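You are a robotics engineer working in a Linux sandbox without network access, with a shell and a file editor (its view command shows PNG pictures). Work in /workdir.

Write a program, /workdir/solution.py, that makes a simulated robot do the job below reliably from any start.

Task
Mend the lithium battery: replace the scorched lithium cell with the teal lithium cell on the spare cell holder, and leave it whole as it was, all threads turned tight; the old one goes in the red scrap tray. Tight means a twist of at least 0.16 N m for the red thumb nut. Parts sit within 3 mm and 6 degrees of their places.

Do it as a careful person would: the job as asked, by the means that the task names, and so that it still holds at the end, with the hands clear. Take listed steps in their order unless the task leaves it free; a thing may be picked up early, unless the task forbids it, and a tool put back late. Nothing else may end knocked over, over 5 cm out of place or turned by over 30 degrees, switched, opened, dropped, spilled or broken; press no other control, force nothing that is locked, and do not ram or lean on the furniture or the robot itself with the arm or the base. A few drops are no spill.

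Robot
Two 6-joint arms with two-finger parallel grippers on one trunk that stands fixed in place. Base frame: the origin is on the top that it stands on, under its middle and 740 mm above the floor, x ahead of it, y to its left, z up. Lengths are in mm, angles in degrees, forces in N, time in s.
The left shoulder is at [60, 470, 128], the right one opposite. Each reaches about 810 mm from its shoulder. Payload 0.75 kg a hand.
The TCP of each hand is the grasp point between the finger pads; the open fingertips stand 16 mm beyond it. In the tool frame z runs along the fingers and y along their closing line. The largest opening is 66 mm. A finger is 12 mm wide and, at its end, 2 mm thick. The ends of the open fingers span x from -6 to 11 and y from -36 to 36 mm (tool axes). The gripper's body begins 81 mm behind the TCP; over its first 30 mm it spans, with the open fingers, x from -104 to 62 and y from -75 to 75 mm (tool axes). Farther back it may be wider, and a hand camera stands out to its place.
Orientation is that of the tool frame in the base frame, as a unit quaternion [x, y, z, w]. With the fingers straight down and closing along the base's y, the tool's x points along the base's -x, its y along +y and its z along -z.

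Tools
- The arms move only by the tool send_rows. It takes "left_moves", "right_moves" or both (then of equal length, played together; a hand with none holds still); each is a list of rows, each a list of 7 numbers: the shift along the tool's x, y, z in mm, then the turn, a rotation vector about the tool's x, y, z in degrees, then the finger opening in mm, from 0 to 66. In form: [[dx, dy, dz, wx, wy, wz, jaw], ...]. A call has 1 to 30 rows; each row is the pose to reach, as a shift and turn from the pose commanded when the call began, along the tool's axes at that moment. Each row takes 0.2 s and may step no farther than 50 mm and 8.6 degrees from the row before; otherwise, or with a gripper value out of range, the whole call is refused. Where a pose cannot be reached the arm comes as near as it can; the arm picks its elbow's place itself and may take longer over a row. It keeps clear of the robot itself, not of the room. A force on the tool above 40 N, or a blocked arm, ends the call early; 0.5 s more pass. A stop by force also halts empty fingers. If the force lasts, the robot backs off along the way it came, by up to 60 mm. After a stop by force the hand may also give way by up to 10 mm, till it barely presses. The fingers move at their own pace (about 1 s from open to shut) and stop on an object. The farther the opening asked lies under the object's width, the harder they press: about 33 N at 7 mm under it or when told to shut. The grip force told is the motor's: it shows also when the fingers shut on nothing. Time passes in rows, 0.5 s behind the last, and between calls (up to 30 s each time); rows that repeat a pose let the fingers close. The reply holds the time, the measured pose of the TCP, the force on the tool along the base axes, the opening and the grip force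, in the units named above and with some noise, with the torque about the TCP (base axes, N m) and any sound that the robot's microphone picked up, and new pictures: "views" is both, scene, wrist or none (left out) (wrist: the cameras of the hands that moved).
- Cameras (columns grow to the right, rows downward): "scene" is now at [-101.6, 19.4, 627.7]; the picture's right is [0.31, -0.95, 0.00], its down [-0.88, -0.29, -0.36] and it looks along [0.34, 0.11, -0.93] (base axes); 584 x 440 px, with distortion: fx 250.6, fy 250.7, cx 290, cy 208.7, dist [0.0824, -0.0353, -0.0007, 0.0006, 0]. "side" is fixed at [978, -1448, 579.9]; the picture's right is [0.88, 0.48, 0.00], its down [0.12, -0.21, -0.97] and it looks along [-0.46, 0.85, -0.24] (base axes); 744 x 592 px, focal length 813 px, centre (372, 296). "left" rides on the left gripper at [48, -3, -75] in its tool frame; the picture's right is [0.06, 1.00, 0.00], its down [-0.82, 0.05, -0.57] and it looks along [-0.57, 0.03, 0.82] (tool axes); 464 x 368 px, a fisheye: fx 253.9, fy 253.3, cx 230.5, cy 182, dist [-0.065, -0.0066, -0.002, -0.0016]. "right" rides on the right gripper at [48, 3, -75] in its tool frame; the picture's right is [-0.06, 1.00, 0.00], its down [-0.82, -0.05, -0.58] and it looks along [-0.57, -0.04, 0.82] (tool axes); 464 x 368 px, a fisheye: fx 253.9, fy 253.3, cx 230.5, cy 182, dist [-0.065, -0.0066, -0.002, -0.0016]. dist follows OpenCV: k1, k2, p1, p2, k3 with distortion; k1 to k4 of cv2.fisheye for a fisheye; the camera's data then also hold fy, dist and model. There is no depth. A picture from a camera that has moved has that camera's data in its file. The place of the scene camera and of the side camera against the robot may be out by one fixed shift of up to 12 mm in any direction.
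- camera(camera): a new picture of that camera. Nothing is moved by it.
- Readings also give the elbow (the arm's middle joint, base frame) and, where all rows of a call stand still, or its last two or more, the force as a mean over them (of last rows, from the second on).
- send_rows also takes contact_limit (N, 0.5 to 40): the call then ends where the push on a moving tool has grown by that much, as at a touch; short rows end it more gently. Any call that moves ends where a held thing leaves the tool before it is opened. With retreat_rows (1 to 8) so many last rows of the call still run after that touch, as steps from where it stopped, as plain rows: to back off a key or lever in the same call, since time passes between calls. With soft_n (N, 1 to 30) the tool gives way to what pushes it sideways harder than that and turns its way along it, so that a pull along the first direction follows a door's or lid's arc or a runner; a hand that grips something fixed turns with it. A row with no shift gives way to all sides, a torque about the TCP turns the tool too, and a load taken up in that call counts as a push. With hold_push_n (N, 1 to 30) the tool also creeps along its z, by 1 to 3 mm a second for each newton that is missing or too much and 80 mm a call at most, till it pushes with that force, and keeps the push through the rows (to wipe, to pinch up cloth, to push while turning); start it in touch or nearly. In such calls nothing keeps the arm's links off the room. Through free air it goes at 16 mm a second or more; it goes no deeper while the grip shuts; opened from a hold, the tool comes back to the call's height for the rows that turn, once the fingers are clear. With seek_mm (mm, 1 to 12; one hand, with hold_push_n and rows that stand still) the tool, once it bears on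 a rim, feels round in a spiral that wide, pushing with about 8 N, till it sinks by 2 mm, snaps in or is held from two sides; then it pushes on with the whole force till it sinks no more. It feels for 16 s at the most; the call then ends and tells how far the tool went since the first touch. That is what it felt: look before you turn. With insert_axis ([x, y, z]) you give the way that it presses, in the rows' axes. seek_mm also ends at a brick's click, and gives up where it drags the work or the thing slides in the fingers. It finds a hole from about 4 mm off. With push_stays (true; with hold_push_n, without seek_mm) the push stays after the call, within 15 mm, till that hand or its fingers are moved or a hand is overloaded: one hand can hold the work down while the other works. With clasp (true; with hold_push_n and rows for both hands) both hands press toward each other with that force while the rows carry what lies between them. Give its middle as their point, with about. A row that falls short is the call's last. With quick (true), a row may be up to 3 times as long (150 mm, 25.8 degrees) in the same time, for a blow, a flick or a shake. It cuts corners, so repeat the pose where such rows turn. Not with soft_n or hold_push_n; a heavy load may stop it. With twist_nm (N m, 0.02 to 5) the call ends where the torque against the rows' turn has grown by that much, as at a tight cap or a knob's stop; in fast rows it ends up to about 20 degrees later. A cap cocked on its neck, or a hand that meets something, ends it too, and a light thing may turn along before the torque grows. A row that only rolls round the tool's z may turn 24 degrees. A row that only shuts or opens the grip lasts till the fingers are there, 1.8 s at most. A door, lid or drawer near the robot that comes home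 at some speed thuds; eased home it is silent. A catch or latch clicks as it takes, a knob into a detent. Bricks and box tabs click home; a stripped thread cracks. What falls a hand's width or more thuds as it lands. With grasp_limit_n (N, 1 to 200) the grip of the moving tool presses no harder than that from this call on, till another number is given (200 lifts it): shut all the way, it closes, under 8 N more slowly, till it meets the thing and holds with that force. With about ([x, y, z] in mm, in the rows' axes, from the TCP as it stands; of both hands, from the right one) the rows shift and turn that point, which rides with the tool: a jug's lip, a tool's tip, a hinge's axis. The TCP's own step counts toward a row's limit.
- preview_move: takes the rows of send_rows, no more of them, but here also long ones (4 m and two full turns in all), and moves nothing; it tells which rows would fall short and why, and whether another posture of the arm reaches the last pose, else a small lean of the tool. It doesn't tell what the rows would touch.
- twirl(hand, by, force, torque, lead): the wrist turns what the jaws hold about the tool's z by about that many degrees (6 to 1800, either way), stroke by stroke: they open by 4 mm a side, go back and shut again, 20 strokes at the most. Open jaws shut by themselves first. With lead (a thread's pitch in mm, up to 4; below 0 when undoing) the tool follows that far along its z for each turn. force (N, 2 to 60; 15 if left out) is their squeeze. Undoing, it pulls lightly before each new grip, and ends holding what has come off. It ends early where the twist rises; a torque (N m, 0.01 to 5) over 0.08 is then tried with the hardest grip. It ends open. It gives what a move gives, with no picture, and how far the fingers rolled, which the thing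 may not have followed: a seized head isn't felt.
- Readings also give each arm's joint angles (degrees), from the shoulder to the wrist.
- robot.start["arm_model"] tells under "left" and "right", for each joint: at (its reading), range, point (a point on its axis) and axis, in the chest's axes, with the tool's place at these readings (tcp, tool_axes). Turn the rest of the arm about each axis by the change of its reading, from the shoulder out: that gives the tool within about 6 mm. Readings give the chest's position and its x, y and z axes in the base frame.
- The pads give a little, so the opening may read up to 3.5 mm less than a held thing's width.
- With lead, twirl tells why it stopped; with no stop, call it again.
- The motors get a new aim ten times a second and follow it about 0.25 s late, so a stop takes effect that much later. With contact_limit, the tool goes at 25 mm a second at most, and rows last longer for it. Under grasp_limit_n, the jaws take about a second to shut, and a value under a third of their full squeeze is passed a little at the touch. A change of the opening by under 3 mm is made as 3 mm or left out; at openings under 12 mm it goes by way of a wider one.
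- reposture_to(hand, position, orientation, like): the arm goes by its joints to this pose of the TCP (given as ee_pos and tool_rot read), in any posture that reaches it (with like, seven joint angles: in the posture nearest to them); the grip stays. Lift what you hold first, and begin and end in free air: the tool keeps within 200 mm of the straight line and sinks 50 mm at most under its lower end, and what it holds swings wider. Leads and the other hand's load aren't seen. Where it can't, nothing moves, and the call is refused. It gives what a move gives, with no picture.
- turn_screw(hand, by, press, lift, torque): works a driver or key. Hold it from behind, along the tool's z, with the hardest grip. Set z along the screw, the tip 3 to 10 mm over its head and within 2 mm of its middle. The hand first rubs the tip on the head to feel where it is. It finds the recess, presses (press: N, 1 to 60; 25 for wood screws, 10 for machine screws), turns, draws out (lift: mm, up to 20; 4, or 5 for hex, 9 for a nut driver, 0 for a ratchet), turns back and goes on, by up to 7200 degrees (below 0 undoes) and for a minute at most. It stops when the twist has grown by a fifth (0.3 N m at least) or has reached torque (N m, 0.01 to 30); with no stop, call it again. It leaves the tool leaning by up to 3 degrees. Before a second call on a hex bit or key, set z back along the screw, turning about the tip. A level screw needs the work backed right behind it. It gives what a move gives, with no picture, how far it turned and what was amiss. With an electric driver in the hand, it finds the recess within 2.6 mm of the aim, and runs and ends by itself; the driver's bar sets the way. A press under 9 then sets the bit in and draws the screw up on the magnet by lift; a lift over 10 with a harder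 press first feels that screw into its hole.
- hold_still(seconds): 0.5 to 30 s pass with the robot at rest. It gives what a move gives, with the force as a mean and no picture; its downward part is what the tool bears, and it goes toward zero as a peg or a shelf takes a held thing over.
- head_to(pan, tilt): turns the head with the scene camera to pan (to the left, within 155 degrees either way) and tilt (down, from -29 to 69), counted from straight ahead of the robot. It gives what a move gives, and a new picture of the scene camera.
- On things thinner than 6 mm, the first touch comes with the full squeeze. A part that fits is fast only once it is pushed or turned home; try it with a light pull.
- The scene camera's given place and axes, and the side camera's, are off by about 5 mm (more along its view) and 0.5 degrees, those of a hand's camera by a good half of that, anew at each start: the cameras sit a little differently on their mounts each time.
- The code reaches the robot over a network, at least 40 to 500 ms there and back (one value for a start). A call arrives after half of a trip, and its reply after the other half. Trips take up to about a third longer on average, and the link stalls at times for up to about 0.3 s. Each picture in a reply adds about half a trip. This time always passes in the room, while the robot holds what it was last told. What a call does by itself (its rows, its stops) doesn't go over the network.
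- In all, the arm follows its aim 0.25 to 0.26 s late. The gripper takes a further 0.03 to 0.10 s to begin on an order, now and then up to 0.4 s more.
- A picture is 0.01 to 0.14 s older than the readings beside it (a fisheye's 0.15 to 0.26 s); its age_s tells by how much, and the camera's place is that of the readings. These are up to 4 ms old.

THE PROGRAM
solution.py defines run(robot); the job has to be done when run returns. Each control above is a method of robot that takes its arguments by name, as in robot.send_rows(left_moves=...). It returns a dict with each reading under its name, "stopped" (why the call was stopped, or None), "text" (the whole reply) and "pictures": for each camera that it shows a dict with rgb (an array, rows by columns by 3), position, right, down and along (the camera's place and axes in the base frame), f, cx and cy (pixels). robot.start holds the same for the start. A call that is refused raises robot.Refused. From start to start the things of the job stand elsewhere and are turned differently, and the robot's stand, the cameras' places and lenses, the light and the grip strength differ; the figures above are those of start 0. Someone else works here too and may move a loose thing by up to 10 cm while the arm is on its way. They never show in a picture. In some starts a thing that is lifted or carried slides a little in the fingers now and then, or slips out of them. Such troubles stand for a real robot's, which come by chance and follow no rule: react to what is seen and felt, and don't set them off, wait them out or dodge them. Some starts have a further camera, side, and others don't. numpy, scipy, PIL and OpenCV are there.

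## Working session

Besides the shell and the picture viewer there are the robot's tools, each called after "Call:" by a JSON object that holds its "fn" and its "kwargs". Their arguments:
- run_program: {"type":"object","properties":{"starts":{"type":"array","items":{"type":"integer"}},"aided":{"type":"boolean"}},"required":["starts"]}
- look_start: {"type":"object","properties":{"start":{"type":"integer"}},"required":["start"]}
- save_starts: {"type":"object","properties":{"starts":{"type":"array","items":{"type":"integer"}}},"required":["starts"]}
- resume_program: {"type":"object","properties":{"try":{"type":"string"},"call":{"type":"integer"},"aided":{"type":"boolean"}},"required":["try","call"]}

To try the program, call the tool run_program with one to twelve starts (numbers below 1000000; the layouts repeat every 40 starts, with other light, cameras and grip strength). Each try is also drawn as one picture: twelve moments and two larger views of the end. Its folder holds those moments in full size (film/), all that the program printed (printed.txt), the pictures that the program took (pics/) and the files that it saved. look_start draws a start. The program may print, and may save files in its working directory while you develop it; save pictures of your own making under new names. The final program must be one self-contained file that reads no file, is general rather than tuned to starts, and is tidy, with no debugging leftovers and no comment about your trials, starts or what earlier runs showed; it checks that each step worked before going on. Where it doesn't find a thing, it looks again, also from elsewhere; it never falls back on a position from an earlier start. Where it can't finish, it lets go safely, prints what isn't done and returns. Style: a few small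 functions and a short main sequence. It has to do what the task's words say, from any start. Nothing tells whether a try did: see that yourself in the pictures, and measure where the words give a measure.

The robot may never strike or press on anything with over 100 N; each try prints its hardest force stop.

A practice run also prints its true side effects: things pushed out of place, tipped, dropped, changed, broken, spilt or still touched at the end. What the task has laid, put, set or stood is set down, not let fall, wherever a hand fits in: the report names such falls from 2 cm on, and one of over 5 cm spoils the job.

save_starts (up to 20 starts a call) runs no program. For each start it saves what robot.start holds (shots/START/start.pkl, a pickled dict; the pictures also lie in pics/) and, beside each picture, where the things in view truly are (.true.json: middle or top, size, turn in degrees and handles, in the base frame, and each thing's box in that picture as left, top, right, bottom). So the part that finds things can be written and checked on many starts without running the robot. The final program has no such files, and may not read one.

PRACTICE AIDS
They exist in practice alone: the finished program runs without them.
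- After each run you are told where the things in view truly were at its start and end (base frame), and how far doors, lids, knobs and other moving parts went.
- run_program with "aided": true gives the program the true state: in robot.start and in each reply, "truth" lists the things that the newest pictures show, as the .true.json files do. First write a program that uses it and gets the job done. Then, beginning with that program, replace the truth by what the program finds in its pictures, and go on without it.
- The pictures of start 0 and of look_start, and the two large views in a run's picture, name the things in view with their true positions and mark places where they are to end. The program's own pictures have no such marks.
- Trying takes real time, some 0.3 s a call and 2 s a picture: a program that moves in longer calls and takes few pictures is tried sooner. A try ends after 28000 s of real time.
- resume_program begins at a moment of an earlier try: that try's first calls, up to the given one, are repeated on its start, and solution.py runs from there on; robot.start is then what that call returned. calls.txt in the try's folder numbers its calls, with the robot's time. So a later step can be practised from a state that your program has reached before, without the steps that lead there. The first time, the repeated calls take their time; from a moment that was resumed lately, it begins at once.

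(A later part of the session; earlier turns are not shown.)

```bash
cd /workdir; ls -R runs/003_start2 | head -60; cut -c1-220 runs/003_start2/printed.txt | sed -n 2,125p; head -5 runs/003_start2/calls.txt
```

```text
runs/003_start2:
calls.txt
film
film.png
log.pkl
pics
printed.txt
solution.py

runs/003_start2/film:
00_0s.png
01_6s.png
02_16s.png
03_22s.png
04_33s.png
05_38s.png
06_49s.png
07_54s.png
08_64s.png
09_70s.png
10_78s.png
11_78s.png

runs/003_start2/pics:
000_left.json
000_left.png
000_right.json
000_right.png
000_scene.json
000_scene.png
000_side.json
000_side.png
006_right.json
006_right.png
078_right.json
078_right.png
082_right.json
082_right.png
084_right.json
084_right.png
086_right.json
086_right.png
091_right.json
091_right.png
095_right.json
095_right.png
099_right.json
099_right.png
102_right.json
102_right.png
103_scene.json
103_scene.png
104_side.json
104_side.png
['Refused', 'start']
time: 2.0
left_ee_pos: [303.2, 398.4, 327.2]
left_tool_rot: [0.001, 1.0, 0.002, -0.011]
left_wrist_force: [12.2, -4.1, 12.2]
left_moment: [0.08, 0.48, 0.02]
left_width: 66.0
left_grip_force: 0.0
left_joint angles: [16.3, -16.2, 0.0, 87.9, 0.2, 109.6, 16.3]
left_elbow: [33.9, 477.1, 433.0]
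right_ee_pos: [284.6, -57.6, 288.9]
right_tool_rot: [-0.001, 1.0, -0.004, -0.002]
right_wrist_force: [-10.7, -18.0, -14.1]
right_moment: [0.32, -0.21, -0.09]
right_width: 66.0
right_grip_force: 0.1
right_joint angles: [61.4, 29.7, 0.0, 34.7, 0.0, 116.0, 61.4]
right_elbow: [156.1, -293.9, 359.1]
left joints allow a turn about the tool's z of: [190.0, -160.0]
chest position: [-0.1, -0.1, 127.9]
chest axes: [[1.0, 0.0, 0.0], [0.0, 1.0, 0.0], [0.0, 0.0, 1.0]]
head pan, tilt: [1.2, 65.7]
to t 3.9 p [164.5  14.9 227.9] r [ 0.35 -0.7  42.3 ] F [ 0.8 -0.3  4.3] M [-0.44  0.06 -0.04] w 66.0 q [ 78.   30.1   0.   46.5  -0.3 102.8  35.5] None
to t 4.7 p [163.5  18.1 216.5] r [-0.12  0.   43.43] F [ -4.6 -22.5  -9.2] M [ 0.39 -0.16 -0.08] w 66.0 q [ 78.   31.1   0.   46.8   0.  102.2  34.6] None
to t 5.5 p [163.1  18.  215.8] r [-0.23  0.23 43.43] F [-1.7 -4.8 -1.9] M [ 0.21 -0.16 -0.04] w 66.0 q [ 78.   31.3   0.   46.8   0.1 102.3  34.6] None
taken
{'stopped': None, 'taken': '', 'truth': [{'name': 'battery base', 'centre': [164.0, 17.0, 52.0], 'size': [174.0, 74.0, 104.0], 'yaw': -137.0, 'tilt': 0, 'foot_top_z': [0.0, 104.0]}, {'name': 'teal lithium cell', 'centre'
x+1 t 6.5 p [163.2  18.  215.8] r [-0.23  0.35 43.43] F [-2.  -6.4 -2.8] M [ 0.27 -0.17 -0.05] w 66.0 q [ 78.   31.3   0.   46.8   0.1 102.3  34.6] None
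x+1 t 7.3 p [164.2  16.9 215.9] r [-0.35  0.35 43.43] F [ -6.  -24.1 -12.3] M [ 0.44 -0.18 -0.07] w 66.0 q [ 77.9  31.3   0.   46.8   0.1 102.5  34.5] None
x+1 t 8.1 p [165.3  16.8 216.6] r [-0.35  0.35 43.43] F [ -6.2 -23.6 -12.9] M [ 0.44 -0.19 -0.06] w 66.0 q [ 77.8  31.3   0.   46.6   0.1 102.6  34.4] None
x+1 t 8.9 p [166.   17.  216.9] r [-0.35  0.35 43.43] F [ -5.7 -22.2 -10.8] M [ 0.33 -0.17 -0.04] w 66.0 q [ 77.7  31.3   0.   46.6   0.1 102.6  34.3] None
x+1 t 9.8 p [167.   16.6 217.1] r [-0.35  0.35 43.43] F [ -6.5 -24.4 -11.9] M [ 0.44 -0.16 -0.03] w 66.0 q [ 77.6  31.3   0.   46.5   0.1 102.7  34.1] None
x+1 t 10.6 p [168.8  16.7 219.2] r [-0.12  0.23 43.43] F [ -2.8 -11.3  -5.1] M [ 0.09 -0.12 -0.06] w 66.0 q [ 77.4  31.3   0.   46.1   0.2 102.9  33.9] None
x+1 t 11.4 p [169.   16.7 219.1] r [-0.12  0.23 43.43] F [ -3.8 -10.7  -4. ] M [ 0.07 -0.12 -0.08] w 66.0 q [ 77.3  31.3   0.   46.    0.2 102.9  33.9] None
x+1 t 12.2 p [169.7  16.6 219.1] r [-0.12  0.23 43.43] F [ -5.3 -20.2  -9.7] M [ 0.35 -0.19 -0.08] w 66.0 q [ 77.2  31.3   0.   46.    0.2 102.9  33.8] None
x-1 t 13.1 p [169.8  16.6 219.2] r [-0.12  0.23 43.43] F [ -4.7 -18.4  -9.3] M [ 0.3  -0.17 -0.09] w 66.0 q [ 77.2  31.4   0.   46.    0.2 102.9  33.8] None
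x-1 t 13.9 p [169.9  16.6 219.2] r [-0.12  0.23 43.43] F [ -2.8 -15.3  -5.2] M [ 0.09 -0.11  0.01] w 66.0 q [ 77.2  31.4   0.   46.    0.2 102.9  33.8] None
x-1 t 14.7 p [169.8  16.7 219.1] r [-0.12  0.23 43.43] F [ -2.5 -13.1  -3.5] M [ 0.07 -0.09 -0.01] w 66.0 q [ 77.2  31.4   0.   46.    0.2 102.9  33.8] None
x-1 t 15.5 p [169.7  16.6 218.6] r [-0.23  0.23 43.43] F [2.5 9.7 8.4] M [-0.42  0.03  0.02] w 66.0 q [ 77.2  31.4   0.   46.    0.2 102.9  33.8] None
x-1 t 16.3 p [168.7  16.8 218.4] r [-0.23  0.23 43.43] F [-1.6 -9.5 -2.9] M [-0.01 -0.05  0.02] w 66.0 q [ 77.4  31.4   0.   46.    0.2 102.9  34. ] None
x-1 t 17.2 p [167.2  17.  217.7] r [-0.23  0.35 43.43] F [ 3.1 12.2  8.9] M [-0.46  0.04  0.  ] w 66.0 q [ 77.5  31.4   0.   46.1   0.2 102.9  34.1] None
x-1 t 18.0 p [166.2  17.1 217.6] r [-0.35  0.47 43.43] F [ 3.  10.3  7.3] M [-0.32 -0.01  0.04] w 66.0 q [ 77.6  31.4   0.   46.1   0.2 102.9  34.3] None
x-1 t 18.8 p [165.2  17.4 217.7] r [-0.35  0.35 43.43] F [ 3.3 12.5  8.6] M [-0.43  0.    0.03] w 66.0 q [ 77.8  31.5   0.   46.2   0.2 102.9  34.4] None
x-1 t 19.6 p [165.1  17.4 217.5] r [-0.35  0.35 43.43] F [ 2.7 10.7  7.5] M [-0.4   0.01  0.02] w 66.0 q [ 77.8  31.5   0.   46.2   0.2 102.9  34.4] None
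x-1 t 20.4 p [164.   17.5 216.5] r [-0.47  0.47 43.33] F [ 4.4 13.2  9. ] M [-0.46  0.03 -0.01] w 66.0 q [ 77.9  31.5   0.   46.3   0.2 102.8  34.6] None
x-1 t 21.3 p [163.   17.9 216.4] r [-0.47  0.47 43.33] F [2.9 9.3 6.8] M [-0.35  0.03  0.05] w 66.0 q [ 78.   31.5   0.   46.4   0.2 102.8  34.7] None
x-1 t 22.1 p [161.9  18.  216.2] r [-0.47  0.47 43.33] F [ 4.4 12.3  8.6] M [-0.46  0.01  0.04] w 66.0 q [ 78.1  31.5   0.   46.4   0.2 102.8  34.8] None
y+1 t 23.0 p [161.7  18.  216.2] r [-0.47  0.47 43.33] F [ -5.6 -23.4 -12.7] M [ 0.37 -0.15  0.03] w 66.0 q [ 78.2  31.5   0.   46.4   0.2 102.8  34.8] None
y+1 t 23.8 p [161.5  18.7 217.6] r [-0.23  0.35 43.33] F [ -4.7 -26.  -13.4] M [ 0.44 -0.13  0.  ] w 66.0 q [ 78.2  31.5   0.   46.1   0.2 102.8  34.9] None
y+1 t 24.6 p [161.4  19.6 219.1] r [-0.12  0.23 43.33] F [ -5.5 -27.4 -12.7] M [ 0.43 -0.14 -0.01] w 66.0 q [ 78.2  31.7   0.   45.4   0.2 103.1  34.9] None
y+1 t 25.5 p [161.2  20.6 218.8] r [-0.12  0.23 43.33] F [ -5.2 -27.7 -13.5] M [ 0.43 -0.14  0.04] w 66.0 q [ 78.3  31.9   0.   45.1   0.2 103.2  34.9] None
y+1 t 26.3 p [161.3  21.8 219.9] r [ 0.    0.23 43.33] F [ -5.1 -27.3 -13.1] M [ 0.46 -0.17  0.03] w 66.0 q [ 78.3  32.3   0.   44.3   0.2 103.6  34.9] None
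y+1 t 27.1 p [161.7  22.7 218.7] r [-0.12  0.23 43.33] F [ -5.4 -28.1 -12.8] M [ 0.44 -0.13  0.  ] w 66.0 q [ 78.3  32.7   0.   43.8   0.2 103.7  34.9] None
y+1 t 27.9 p [161.6  23.7 219. ] r [-0.12  0.23 43.33] F [ -5.5 -28.8 -13.2] M [ 0.42 -0.12  0.  ] w 66.0 q [ 78.3  33.1   0.   43.1   0.2 104.1  34.9] None
y+1 t 28.8 p [161.6  23.9 219.1] r [-0.12  0.23 43.43] F [ -5.7 -27.  -12.3] M [ 0.41 -0.13  0.03] w 66.0 q [ 78.3  33.1   0.   43.    0.2 104.1  34.9] None
y-1 t 29.6 p [161.6  23.9 219.2] r [ 0.    0.23 43.43] F [ -5.1 -25.8 -11.3] M [ 0.44 -0.15  0.03] w 66.0 q [ 78.3  33.1   0.   42.9   0.2 104.1  34.9] None
y-1 t 30.4 p [161.4  23.5 216.8] r [-0.23  0.47 43.43] F [ 2.4 14.   8.6] M [-0.46  0.07  0.  ] w 66.0 q [ 78.3  33.2   0.   43.3   0.2 104.   35. ] None
y-1 t 31.2 p [161.4  23.1 215.9] r [-0.47  0.47 43.43] F [ 3.2 14.1 10.1] M [-0.48  0.06 -0.01] w 66.0 q [ 78.3  33.2   0.   43.5   0.2 104.   35. ] None
y-1 t 32.0 p [161.1  22.7 212. ] r [-0.82  0.7  43.43] F [ 5.  20.7  9.6] M [-0.45  0.06  0.01] w 66.0 q [ 78.3  33.2   0.   44.3   0.2 103.7  35. ] None
y-1 t 32.9 p [161.2  22.2 210.1] r [-1.06  0.94 43.43] F [ 4.7 21.7 10.7] M [-0.45  0.04  0.  ] w 66.0 q [ 78.3  33.2   0.   44.7   0.2 103.5  35. ] None
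y-1 t 33.7 p [161.1  22.2 209.4] r [-1.17  0.94 43.43] F [ 4.9 24.5 10.4] M [-0.45  0.04 -0.01] w 66.0 q [ 78.3  33.2   0.   44.8   0.2 103.5  35. ] None
y-1 t 34.7 p [160.9  21.3 205.3] r [-1.53  1.29 43.43] F [ 5.5 26.8  9.5] M [-0.42  0.06 -0.03] w 66.0 q [ 78.3  33.1   0.   45.7   0.2 103.1  35. ] None
y-1 t 35.5 p [160.8  20.6 203.9] r [-1.76  1.29 43.43] F [ 6.3 30.6 10.2] M [-0.44  0.04 -0.01] w 66.0 q [ 78.3  33.1   0.   46.    0.2 103.   35. ] None
y-1 t 36.3 p [160.6  20.  202.3] r [-1.76  1.41 43.32] F [ 7.3 31.4 10.2] M [-0.46  0.06 -0.02] w 66.0 q [ 78.3  32.9   0.   46.6   0.2 102.7  35. ] None
y-1 t 37.1 p [160.1  18.3 203.6] r [-1.76  1.41 43.32] F [ 6.2 31.3  9.3] M [-0.45  0.07  0.02] w 66.0 q [ 78.3  32.4   0.   47.3   0.2 102.5  35. ] None
y-1 t 38.0 p [160.1  18.  202.8] r [-1.76  1.41 43.32] F [ 5.7 31.8 10.1] M [-0.44  0.07 -0.04] w 66.0 q [ 78.3  32.2   0.   47.8   0.2 102.2  35. ] None
y-1 t 38.8 p [159.8  16.4 203.3] r [-1.76  1.41 43.32] F [ 6.1 30.3  9.8] M [-0.48  0.05 -0.02] w 66.0 q [ 78.3  31.8   0.   48.4   0.2 102.   35. ] None
z+1 t 39.6 p [159.8  16.3 203.3] r [-1.76  1.41 43.32] F [ 6.5 28.4  8.8] M [-0.42  0.08  0.01] w 66.0 q [ 78.3  31.7   0.   48.5   0.2 102.   35. ] None
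z+1 t 40.5 p [159.8  16.2 203.5] r [-1.76  1.29 43.32] F [-0.9 -3.4 -9.1] M [ 0.44 -0.11 -0.02] w 66.0 q [ 78.3  31.7   0.   48.5   0.2 102.   35. ] None
z+1 t 41.3 p [160.1  16.  206. ] r [-1.64  1.29 43.32] F [-1.4 -6.7 -9.1] M [ 0.44 -0.13 -0.02] w 66.0 q [ 78.3  31.7   0.   48.1   0.2 102.3  35. ] None
z+1 t 42.1 p [159.6  15.6 207.2] r [-1.64  1.29 43.32] F [ -1.3  -7.2 -10.1] M [ 0.43 -0.13 -0.05] w 66.0 q [ 78.3  31.6   0.   47.9   0.2 102.6  35. ] None
z+1 t 43.1 p [159.7  15.9 209.4] r [-1.53  1.17 43.32] F [ -2.1  -9.2 -10. ] M [ 0.46 -0.11 -0.02] w 66.0 q [ 78.3  31.6   0.   47.5   0.2 102.8  35. ] None
z+1 t 43.9 p [159.7  15.4 209.9] r [-1.64  1.29 43.32] F [ -1.3  -8.4 -10.7] M [ 0.45 -0.12 -0.06] w 66.0 q [ 78.3  31.6   0.   47.4   0.2 103.   35. ] None
z+1 t 44.7 p [159.9  15.7 212.5] r [-1.29  1.17 43.32] F [-1.9 -7.1 -9.3] M [ 0.49 -0.12 -0.03] w 66.0 q [ 78.3  31.6   0.   47.    0.2 103.2  35. ] None
z+1 t 45.6 p [159.9  15.2 212.9] r [-1.53  1.17 43.32] F [ -2.9  -9.5 -10.8] M [ 0.44 -0.1  -0.04] w 66.0 q [ 78.3  31.6   0.   46.9   0.2 103.3  35. ] None
z-1 t 46.4 p [160.   15.2 213.3] r [-1.29  1.17 43.32] F [-2.4 -8.3 -9.2] M [ 0.43 -0.13 -0.05] w 66.0 q [ 78.3  31.5   0.   46.9   0.2 103.4  35. ] None
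z-1 t 47.2 p [159.9  15.5 213.7] r [-1.29  1.17 43.32] F [-0.1  1.1 -3. ] M [-0.03 -0.03  0.02] w 66.0 q [ 78.3  31.5   0.   46.8   0.2 103.4  35. ] None
z-1 t 48.0 p [159.9  15.6 212.5] r [-1.29  1.17 43.32] F [ 5.1 25.3 10.2] M [-0.44  0.08 -0.04] w 66.0 q [ 78.3  31.5   0.   47.    0.2 103.1  35. ] None
z-1 t 48.9 p [159.9  15.8 211.4] r [-1.29  1.17 43.32] F [ 4.8 25.  10. ] M [-0.42  0.07 -0.02] w 66.0 q [ 78.3  31.5   0.   47.3   0.2 102.9  34.9] None
z-1 t 49.7 p [160.1  15.6 209.8] r [-1.29  1.17 43.32] F [ 5.1 25.5 10.8] M [-0.42  0.06 -0.05] w 66.0 q [ 78.3  31.5   0.   47.6   0.2 102.6  34.9] None
z-1 t 50.5 p [160.   15.6 208.8] r [-1.29  1.17 43.32] F [ 5.4 25.3  9.3] M [-0.43  0.05 -0.01] w 66.0 q [ 78.3  31.5   0.   47.8   0.2 102.5  34.9] None
z-1 t 51.4 p [160.2  15.9 207.4] r [-1.53  1.17 43.32] F [ 6.3 26.   9.1] M [-0.44  0.08 -0.03] w 66.0 q [ 78.3  31.5   0.   48.1   0.2 102.2  34.9] None
z-1 t 52.2 p [160.1  16.2 206. ] r [-1.53  1.17 43.32] F [ 5.6 26.4 10.2] M [-0.44  0.08  0.03] w 66.0 q [ 78.3  31.4   0.   48.5   0.2 101.9  34.9] None
z-1 t 53.1 p [160.1  16.2 206. ] r [-1.29  1.17 43.32] F [ 3.7 23.3  7.5] M [-0.43  0.04  0.01] w 66.0 q [ 78.3  31.4   0.   48.5   0.2 101.9  34.9] None
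z-1 t 53.9 p [160.2  16.4 205. ] r [-1.29  1.17 43.32] F [ 4.5 25.3  9.8] M [-0.44  0.08 -0.02] w 66.0 q [ 78.3  31.4   0.   48.7   0.2 101.6  34.9] None
z-1 t 54.8 p [160.5  16.3 204. ] r [-1.29  1.17 43.32] F [ 4.1 25.6  9.2] M [-0.44  0.08 -0.04] w 66.0 q [ 78.3  31.4   0.   48.9   0.2 101.5  34.9] None
z-1 t 55.6 p [160.1  16.1 200.8] r [-1.64  1.29 43.32] F [ 4.1 27.9  9.6] M [-0.45  0.09 -0.05] w 66.0 q [ 78.3  31.4   0.   49.7   0.2 101.1  34.9] None
to t 56.4 p [162.4  17.1 178.7] r [-0.23 -0.12 42.96] F [ 5.  26.5  6.7] M [-0.3   0.17  0.02] w 66.0 q [78.2 29.3  0.  57.3 -0.1 93.6 35.1] None
to t 57.2 p [165.1  16.7 178.5] r [ 0.   -0.12 42.96] F [ 4.5 25.1  6.2] M [-0.46  0.01 -0.03] w 66.0 q [77.8 29.1  0.  57.6  0.  93.2 34.8] None
to t 58.4 p [165.   17.2 143.5] r [ 0.35 -0.23 43.07] F [ 5.3 24.3  4.3] M [-0.42 -0.01  0.05] w 66.0 q [77.8 29.   0.  64.5  0.  86.1 34.8] None
to t 59.2 p [163.9  17.4 142.6] r [ 0.59  0.   43.07] F [ 2.6 11.8  0.6] M [ 0.23 -0.17  0.05] w 66.0 q [77.8 29.   0.  64.7  0.3 85.9 34.8] None
to t 66.2 p [163.8  15.4 159.4] r [-0.13  0.13 87.57] F [ -2.2 -12.   -8. ] M [ 0.43 -0.13 -0.01] w 66.0 q [77.9 28.8  0.  61.8  0.  89.5 -9.7] None
to t 67.1 p [164.3  17.1 163.7] r [ 0.25 -0.38 87.89] F [ -2.7 -14.7  -8.5] M [ 0.46 -0.09 -0.02] w 66.0 q [ 77.9  28.8   0.   61.    0.   89.8 -10. ] None
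to t 69.1 p [164.1  16.9 164.1] r [  0.15  -0.44 132.97] F [-0.1  0.1  1.2] M [-0.42  0.07 -0.01] w 66.0 q [ 78.   28.8   0.   60.9   0.   90.  -55.1] None
to t 69.9 p [164.5  17.5 164. ] r [ -0.    -0.73 133.33] F [0.4 3.  4. ] M [-0.32  0.18 -0.05] w 66.0 q [ 78.   28.8   0.   60.9  -0.2  89.8 -55.3] None
to t 74.1 p [163.8  17.1 161.2] r [ 0.11 -0.23 -1.6 ] F [1.7 6.7 6.3] M [-0.46 -0.02  0.  ] w 66.0 q [78.  29.   0.  61.1 -0.1 89.7 79.6] None
to t 74.9 p [163.8  17.  161. ] r [ 0.11 -0.23 -2.06] F [-1.5 -8.7 -0.1] M [ 0.07 -0.12  0.04] w 66.0 q [78.  29.   0.  61.1 -0.1 89.7 80. ] None
to t 76.9 p [162.2  17.3 159.7] r [ -0.12   0.24 -46.77] F [-0.5  1.3  4.1] M [-0.13 -0.03  0.03] w 66.0 q [ 78.   29.2   0.   61.1   0.3  89.7 124.7] None
to t 77.7 p [163.4  17.2 159.4] r [ -0.12   0.   -47.13] F [-1.5 -7.7  0.5] M [0.17 0.08 0.02] w 66.0 q [ 78.   29.2   0.   61.1   0.1  89.7 125. ] None
1 2.0 s send_rows
2 3.9 s send_rows
3 4.7 s send_rows
4 5.5 s send_rows
5 5.6 s camera
```

```bash
cd /workdir; cat > mont.py <<'E'
import sys,cv2,numpy as np,os
def mont(ims,out,cols=3,scale=1.0,labels=None):
    r=[]
    for i,a in enumerate(ims):
        if isinstance(a,str):
            lab=os.path.basename(a)[:-4]; a=cv2.imread(a)
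        else: lab=labels[i] if labels else str(i)
        a=cv2.resize(a,None,fx=scale,fy=scale,interpolation=cv2.INTER_CUBIC if scale>1 else cv2.INTER_AREA)
        cv2.putText(a,lab,(5,18),0,0.55,(0,255,255),1); r.append(a)
    h=max(a.shape[0] for a in r); w=max(a.shape[1] for a in r)
    rows=-(-len(r)//cols); g=np.zeros((rows*h,min(cols,len(r))*w,3),np.uint8)
    for i,a in enumerate(r): g[i//cols*h:i//cols*h+a.shape[0],i%cols*w:i%cols*w+a.shape[1]]=a
    cv2.imwrite(out,g)
if __name__=='__main__':
    mont(sys.argv[3:],'/workdir/v/m.png',int(sys.argv[1]),float(sys.argv[2]))
E
python3 mont.py 3 1.3 runs/003_start2/pics/{006,078,082,084,086,091,095,099,102}_right.png
```

```text
(no output)
```

View /workdir/v/m.png

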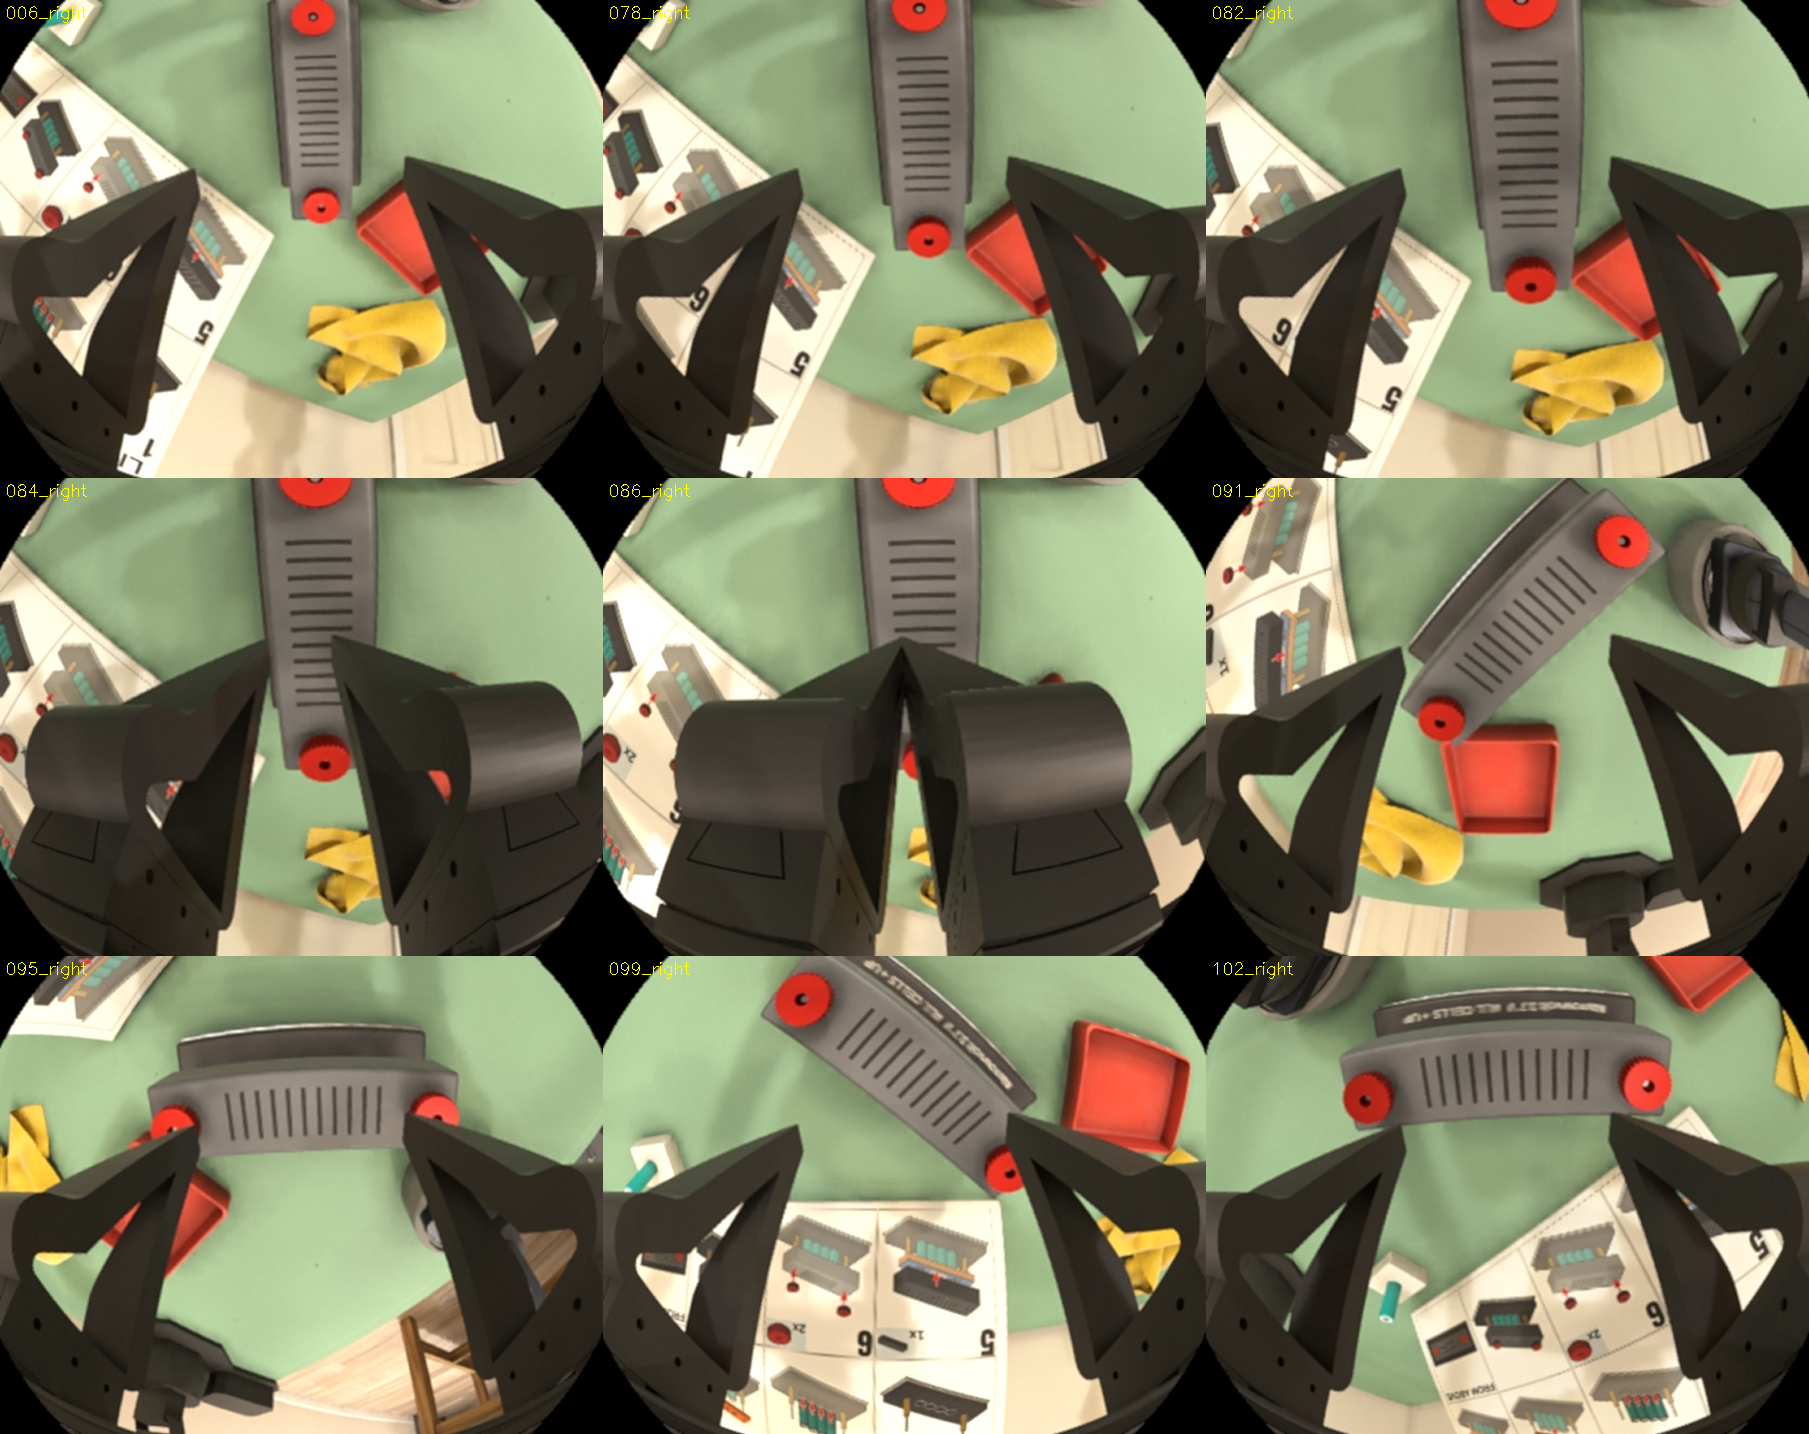

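```bash
cd /workdir; cat > src/cam.py <<'E'
import numpy as np, cv2, pickle, json
from scipy.spatial.transform import Rotation as Rot
from scipy.optimize import least_squares
from scipy.ndimage import map_coordinates
np.set_printoptions(precision=2, suppress=True, linewidth=200)
def pose(p=(0,0,0), R=None):
    T=np.eye(4); T[:3,3]=p
    if R is not None: T[:3,:3]=R.as_matrix() if isinstance(R,Rot) else R
    return T
def inv(T): return pose(-T[:3,:3].T@T[:3,3],T[:3,:3].T)
def ap(T,P): return np.asarray(P,float)@T[:3,:3].T+T[:3,3]
def ex(v): return pose(v[:3],Rot.from_rotvec(v[3:],degrees=True))
def lg(T): return np.r_[T[:3,3],Rot.from_matrix(T[:3,:3]).as_rotvec(degrees=True)]
def flat(x,y,yaw,z=0): return pose([x,y,z],Rot.from_euler('z',yaw,degrees=True))
def campose(pic): return pose(pic['position'],Rot.from_matrix(np.c_[pic['right'],pic['down'],pic['along']]))
def proj(pic,P):
    P=np.asarray(P,float); d=pic.get('dist',np.zeros(5))
    if pic.get('model')=='fisheye':
        r=np.hypot(P[...,0],P[...,1])+1e-9; t=np.arctan2(r,P[...,2]); t2=t*t
        s=t*(1+t2*(d[0]+t2*(d[1]+t2*(d[2]+t2*d[3]))))/r
        x,y=P[...,0]*s,P[...,1]*s
    else:
        a,b=P[...,0]/P[...,2],P[...,1]/P[...,2]; r2=a*a+b*b; s=1+r2*(d[0]+r2*(d[1]+r2*d[4]))
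        x,y=a*s+2*d[2]*a*b+d[3]*(r2+2*a*a),b*s+d[2]*(r2+2*b*b)+2*d[3]*a*b
    return np.stack([pic['f']*x+pic['cx'],pic.get('fy',pic['f'])*y+pic['cy']],-1)
def rays(pic,uv):
    uv=np.asarray(uv,float).reshape(-1,1,2); K=np.array([[pic['f'],0,pic['cx']],[0,pic.get('fy',pic['f']),pic['cy']],[0,0,1]])
    d=np.array(pic.get('dist',np.zeros(5)),float)
    n=(cv2.fisheye.undistortPoints(uv,K,d) if pic.get('model')=='fisheye' else cv2.undistortPoints(uv,K,d)).reshape(-1,2)
    v=np.c_[n,np.ones(len(n))]; return v/np.linalg.norm(v,axis=1)[:,None]
def rect(a,b,z,n=30):
    c=np.array([[-a,-b,z],[a,-b,z],[a,b,z],[-a,b,z],[-a,-b,z]],float)
    return np.vstack([np.linspace(c[i],c[i+1],n) for i in range(4)])
def circ(x,y,z,r,n=40):
    t=np.linspace(0,2*np.pi,n); return np.c_[x+r*np.cos(t),y+r*np.sin(t),np.full(n,z)]
def draw(pic,TC,polys,s=2,col=(0,255,255),img=None):
    if img is None: img=cv2.resize(pic['rgb'][:,:,::-1],None,fx=s,fy=s,interpolation=cv2.INTER_CUBIC)
    for P in polys:
        uv=(proj(pic,ap(TC,P))+.5)*s-.5
        cv2.polylines(img,[np.round(uv*16).astype(np.int32)],False,col,1,cv2.LINE_AA,4)
    return img
def ortho(pic,TC,z,xr,yr,s=6):
    X,Y=np.meshgrid(np.arange(xr[0],xr[1],1/s),np.arange(yr[1],yr[0],-1/s))
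    uv=proj(pic,ap(TC,np.stack([X,Y,np.full_like(X,z)],-1))).astype(np.float32)
    return cv2.remap(pic['rgb'][:,:,::-1],uv[...,0],uv[...,1],cv2.INTER_CUBIC)
E
python3 - <<'E'
import sys; sys.path[:0]=['src','.']
from cam import *; from mont import mont
L=pickle.load(open('runs/003_start2/log.pkl','rb'))
B=flat(164,17,-137)
M=[rect(77,21,96),rect(87,37,14),circ(60,0,109,12),circ(-60,0,109,12)]
ims=[]
for i in (0,5,6,8):
    l=L[i];pic=l['rep']['pictures']['right']
    print(lg(inv(pose(l['p'],l['R']))@campose(pic)))
    ims.append(draw(pic,inv(campose(pic))@B,M))
mont(ims,'v/m.png',2)
E
```

```text
[ 46.92   1.74 -75.56 -26.81 -28.5   90.2 ]
[ 47.88   2.03 -75.24 -26.83 -28.57  90.15]
[ 48.54   2.63 -75.22 -26.83 -28.48  90.28]
[ 46.55   3.01 -75.24 -26.87 -28.54  90.13]
```

View /workdir/v/m.png

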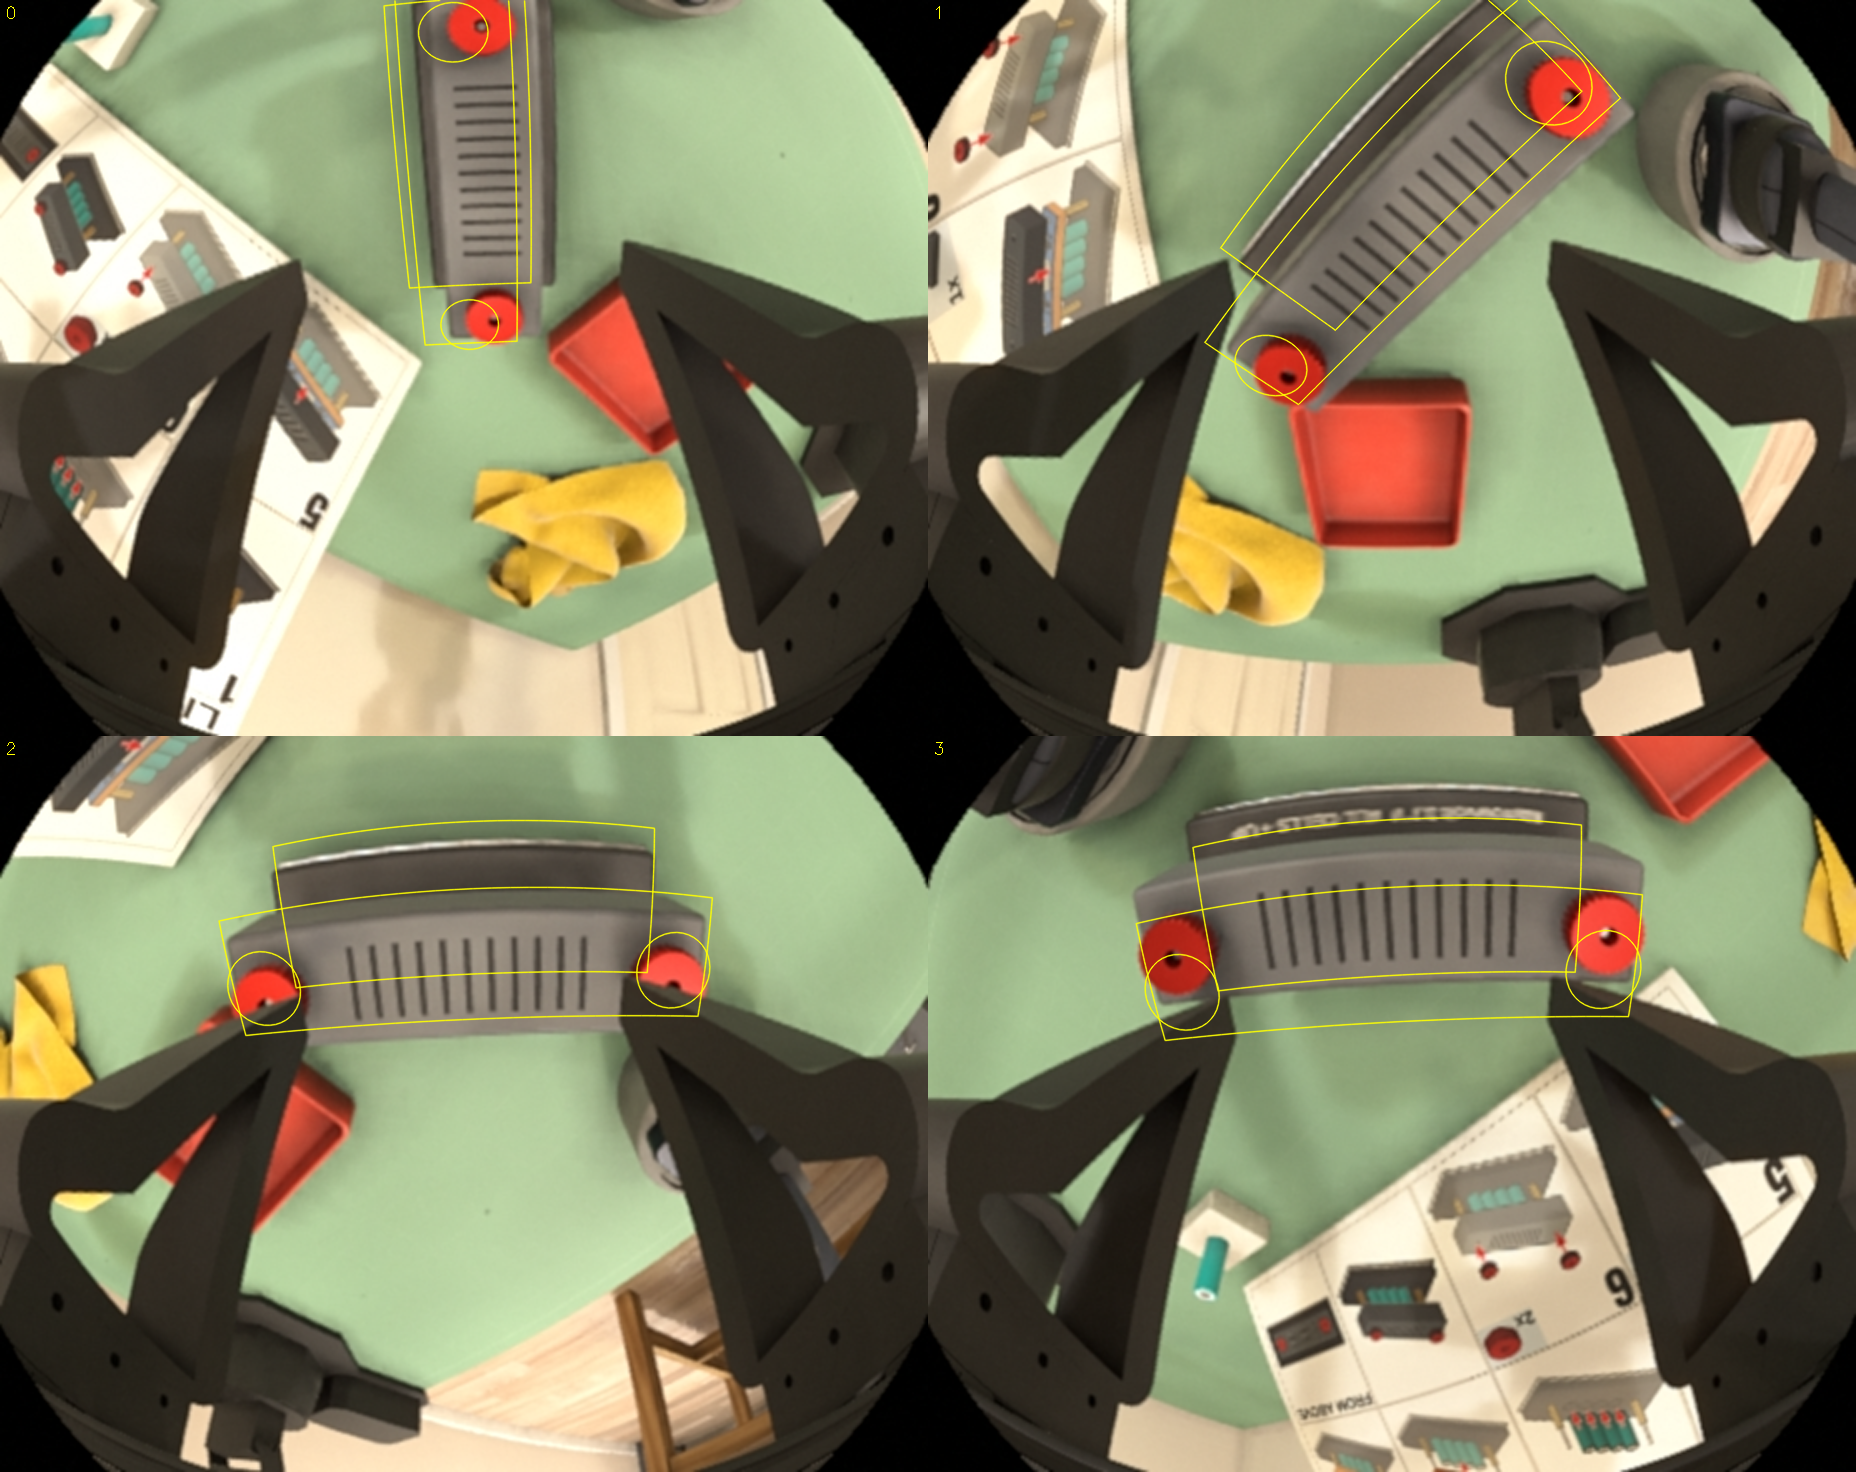

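```bash
cd /workdir; python3 - <<'E'
import sys; sys.path[:0]=['src','.']
from cam import *; from mont import mont
L=pickle.load(open('runs/003_start2/log.pkl','rb'))
B=flat(164,17,-137)
# hand-picked points in picture 8 (2x montage coordinates)
pic=L[8]['rep']['pictures']['right']
TC=inv(campose(pic))@B
print(proj(pic,ap(TC,[[60,0,109],[-60,0,109],[87,37,14],[87,-37,14]]))*2)
cv2.imwrite('v/a.png',cv2.resize(pic['rgb'][10:150,90:370,::-1],None,fx=6,fy=6,interpolation=cv2.INTER_CUBIC))
pic=L[5]['rep']['pictures']['right']
cv2.imwrite('v/b.png',cv2.resize(pic['rgb'][0:220,130:370,::-1],None,fx=5,fy=5,interpolation=cv2.INTER_CUBIC))
mont(['v/a.png','v/b.png'],'v/m.png',1)
E
```

```text
[[251.93 256.34]
 [675.79 233.46]
 [289.04 253.89]
 [264.02 110.43]]
```

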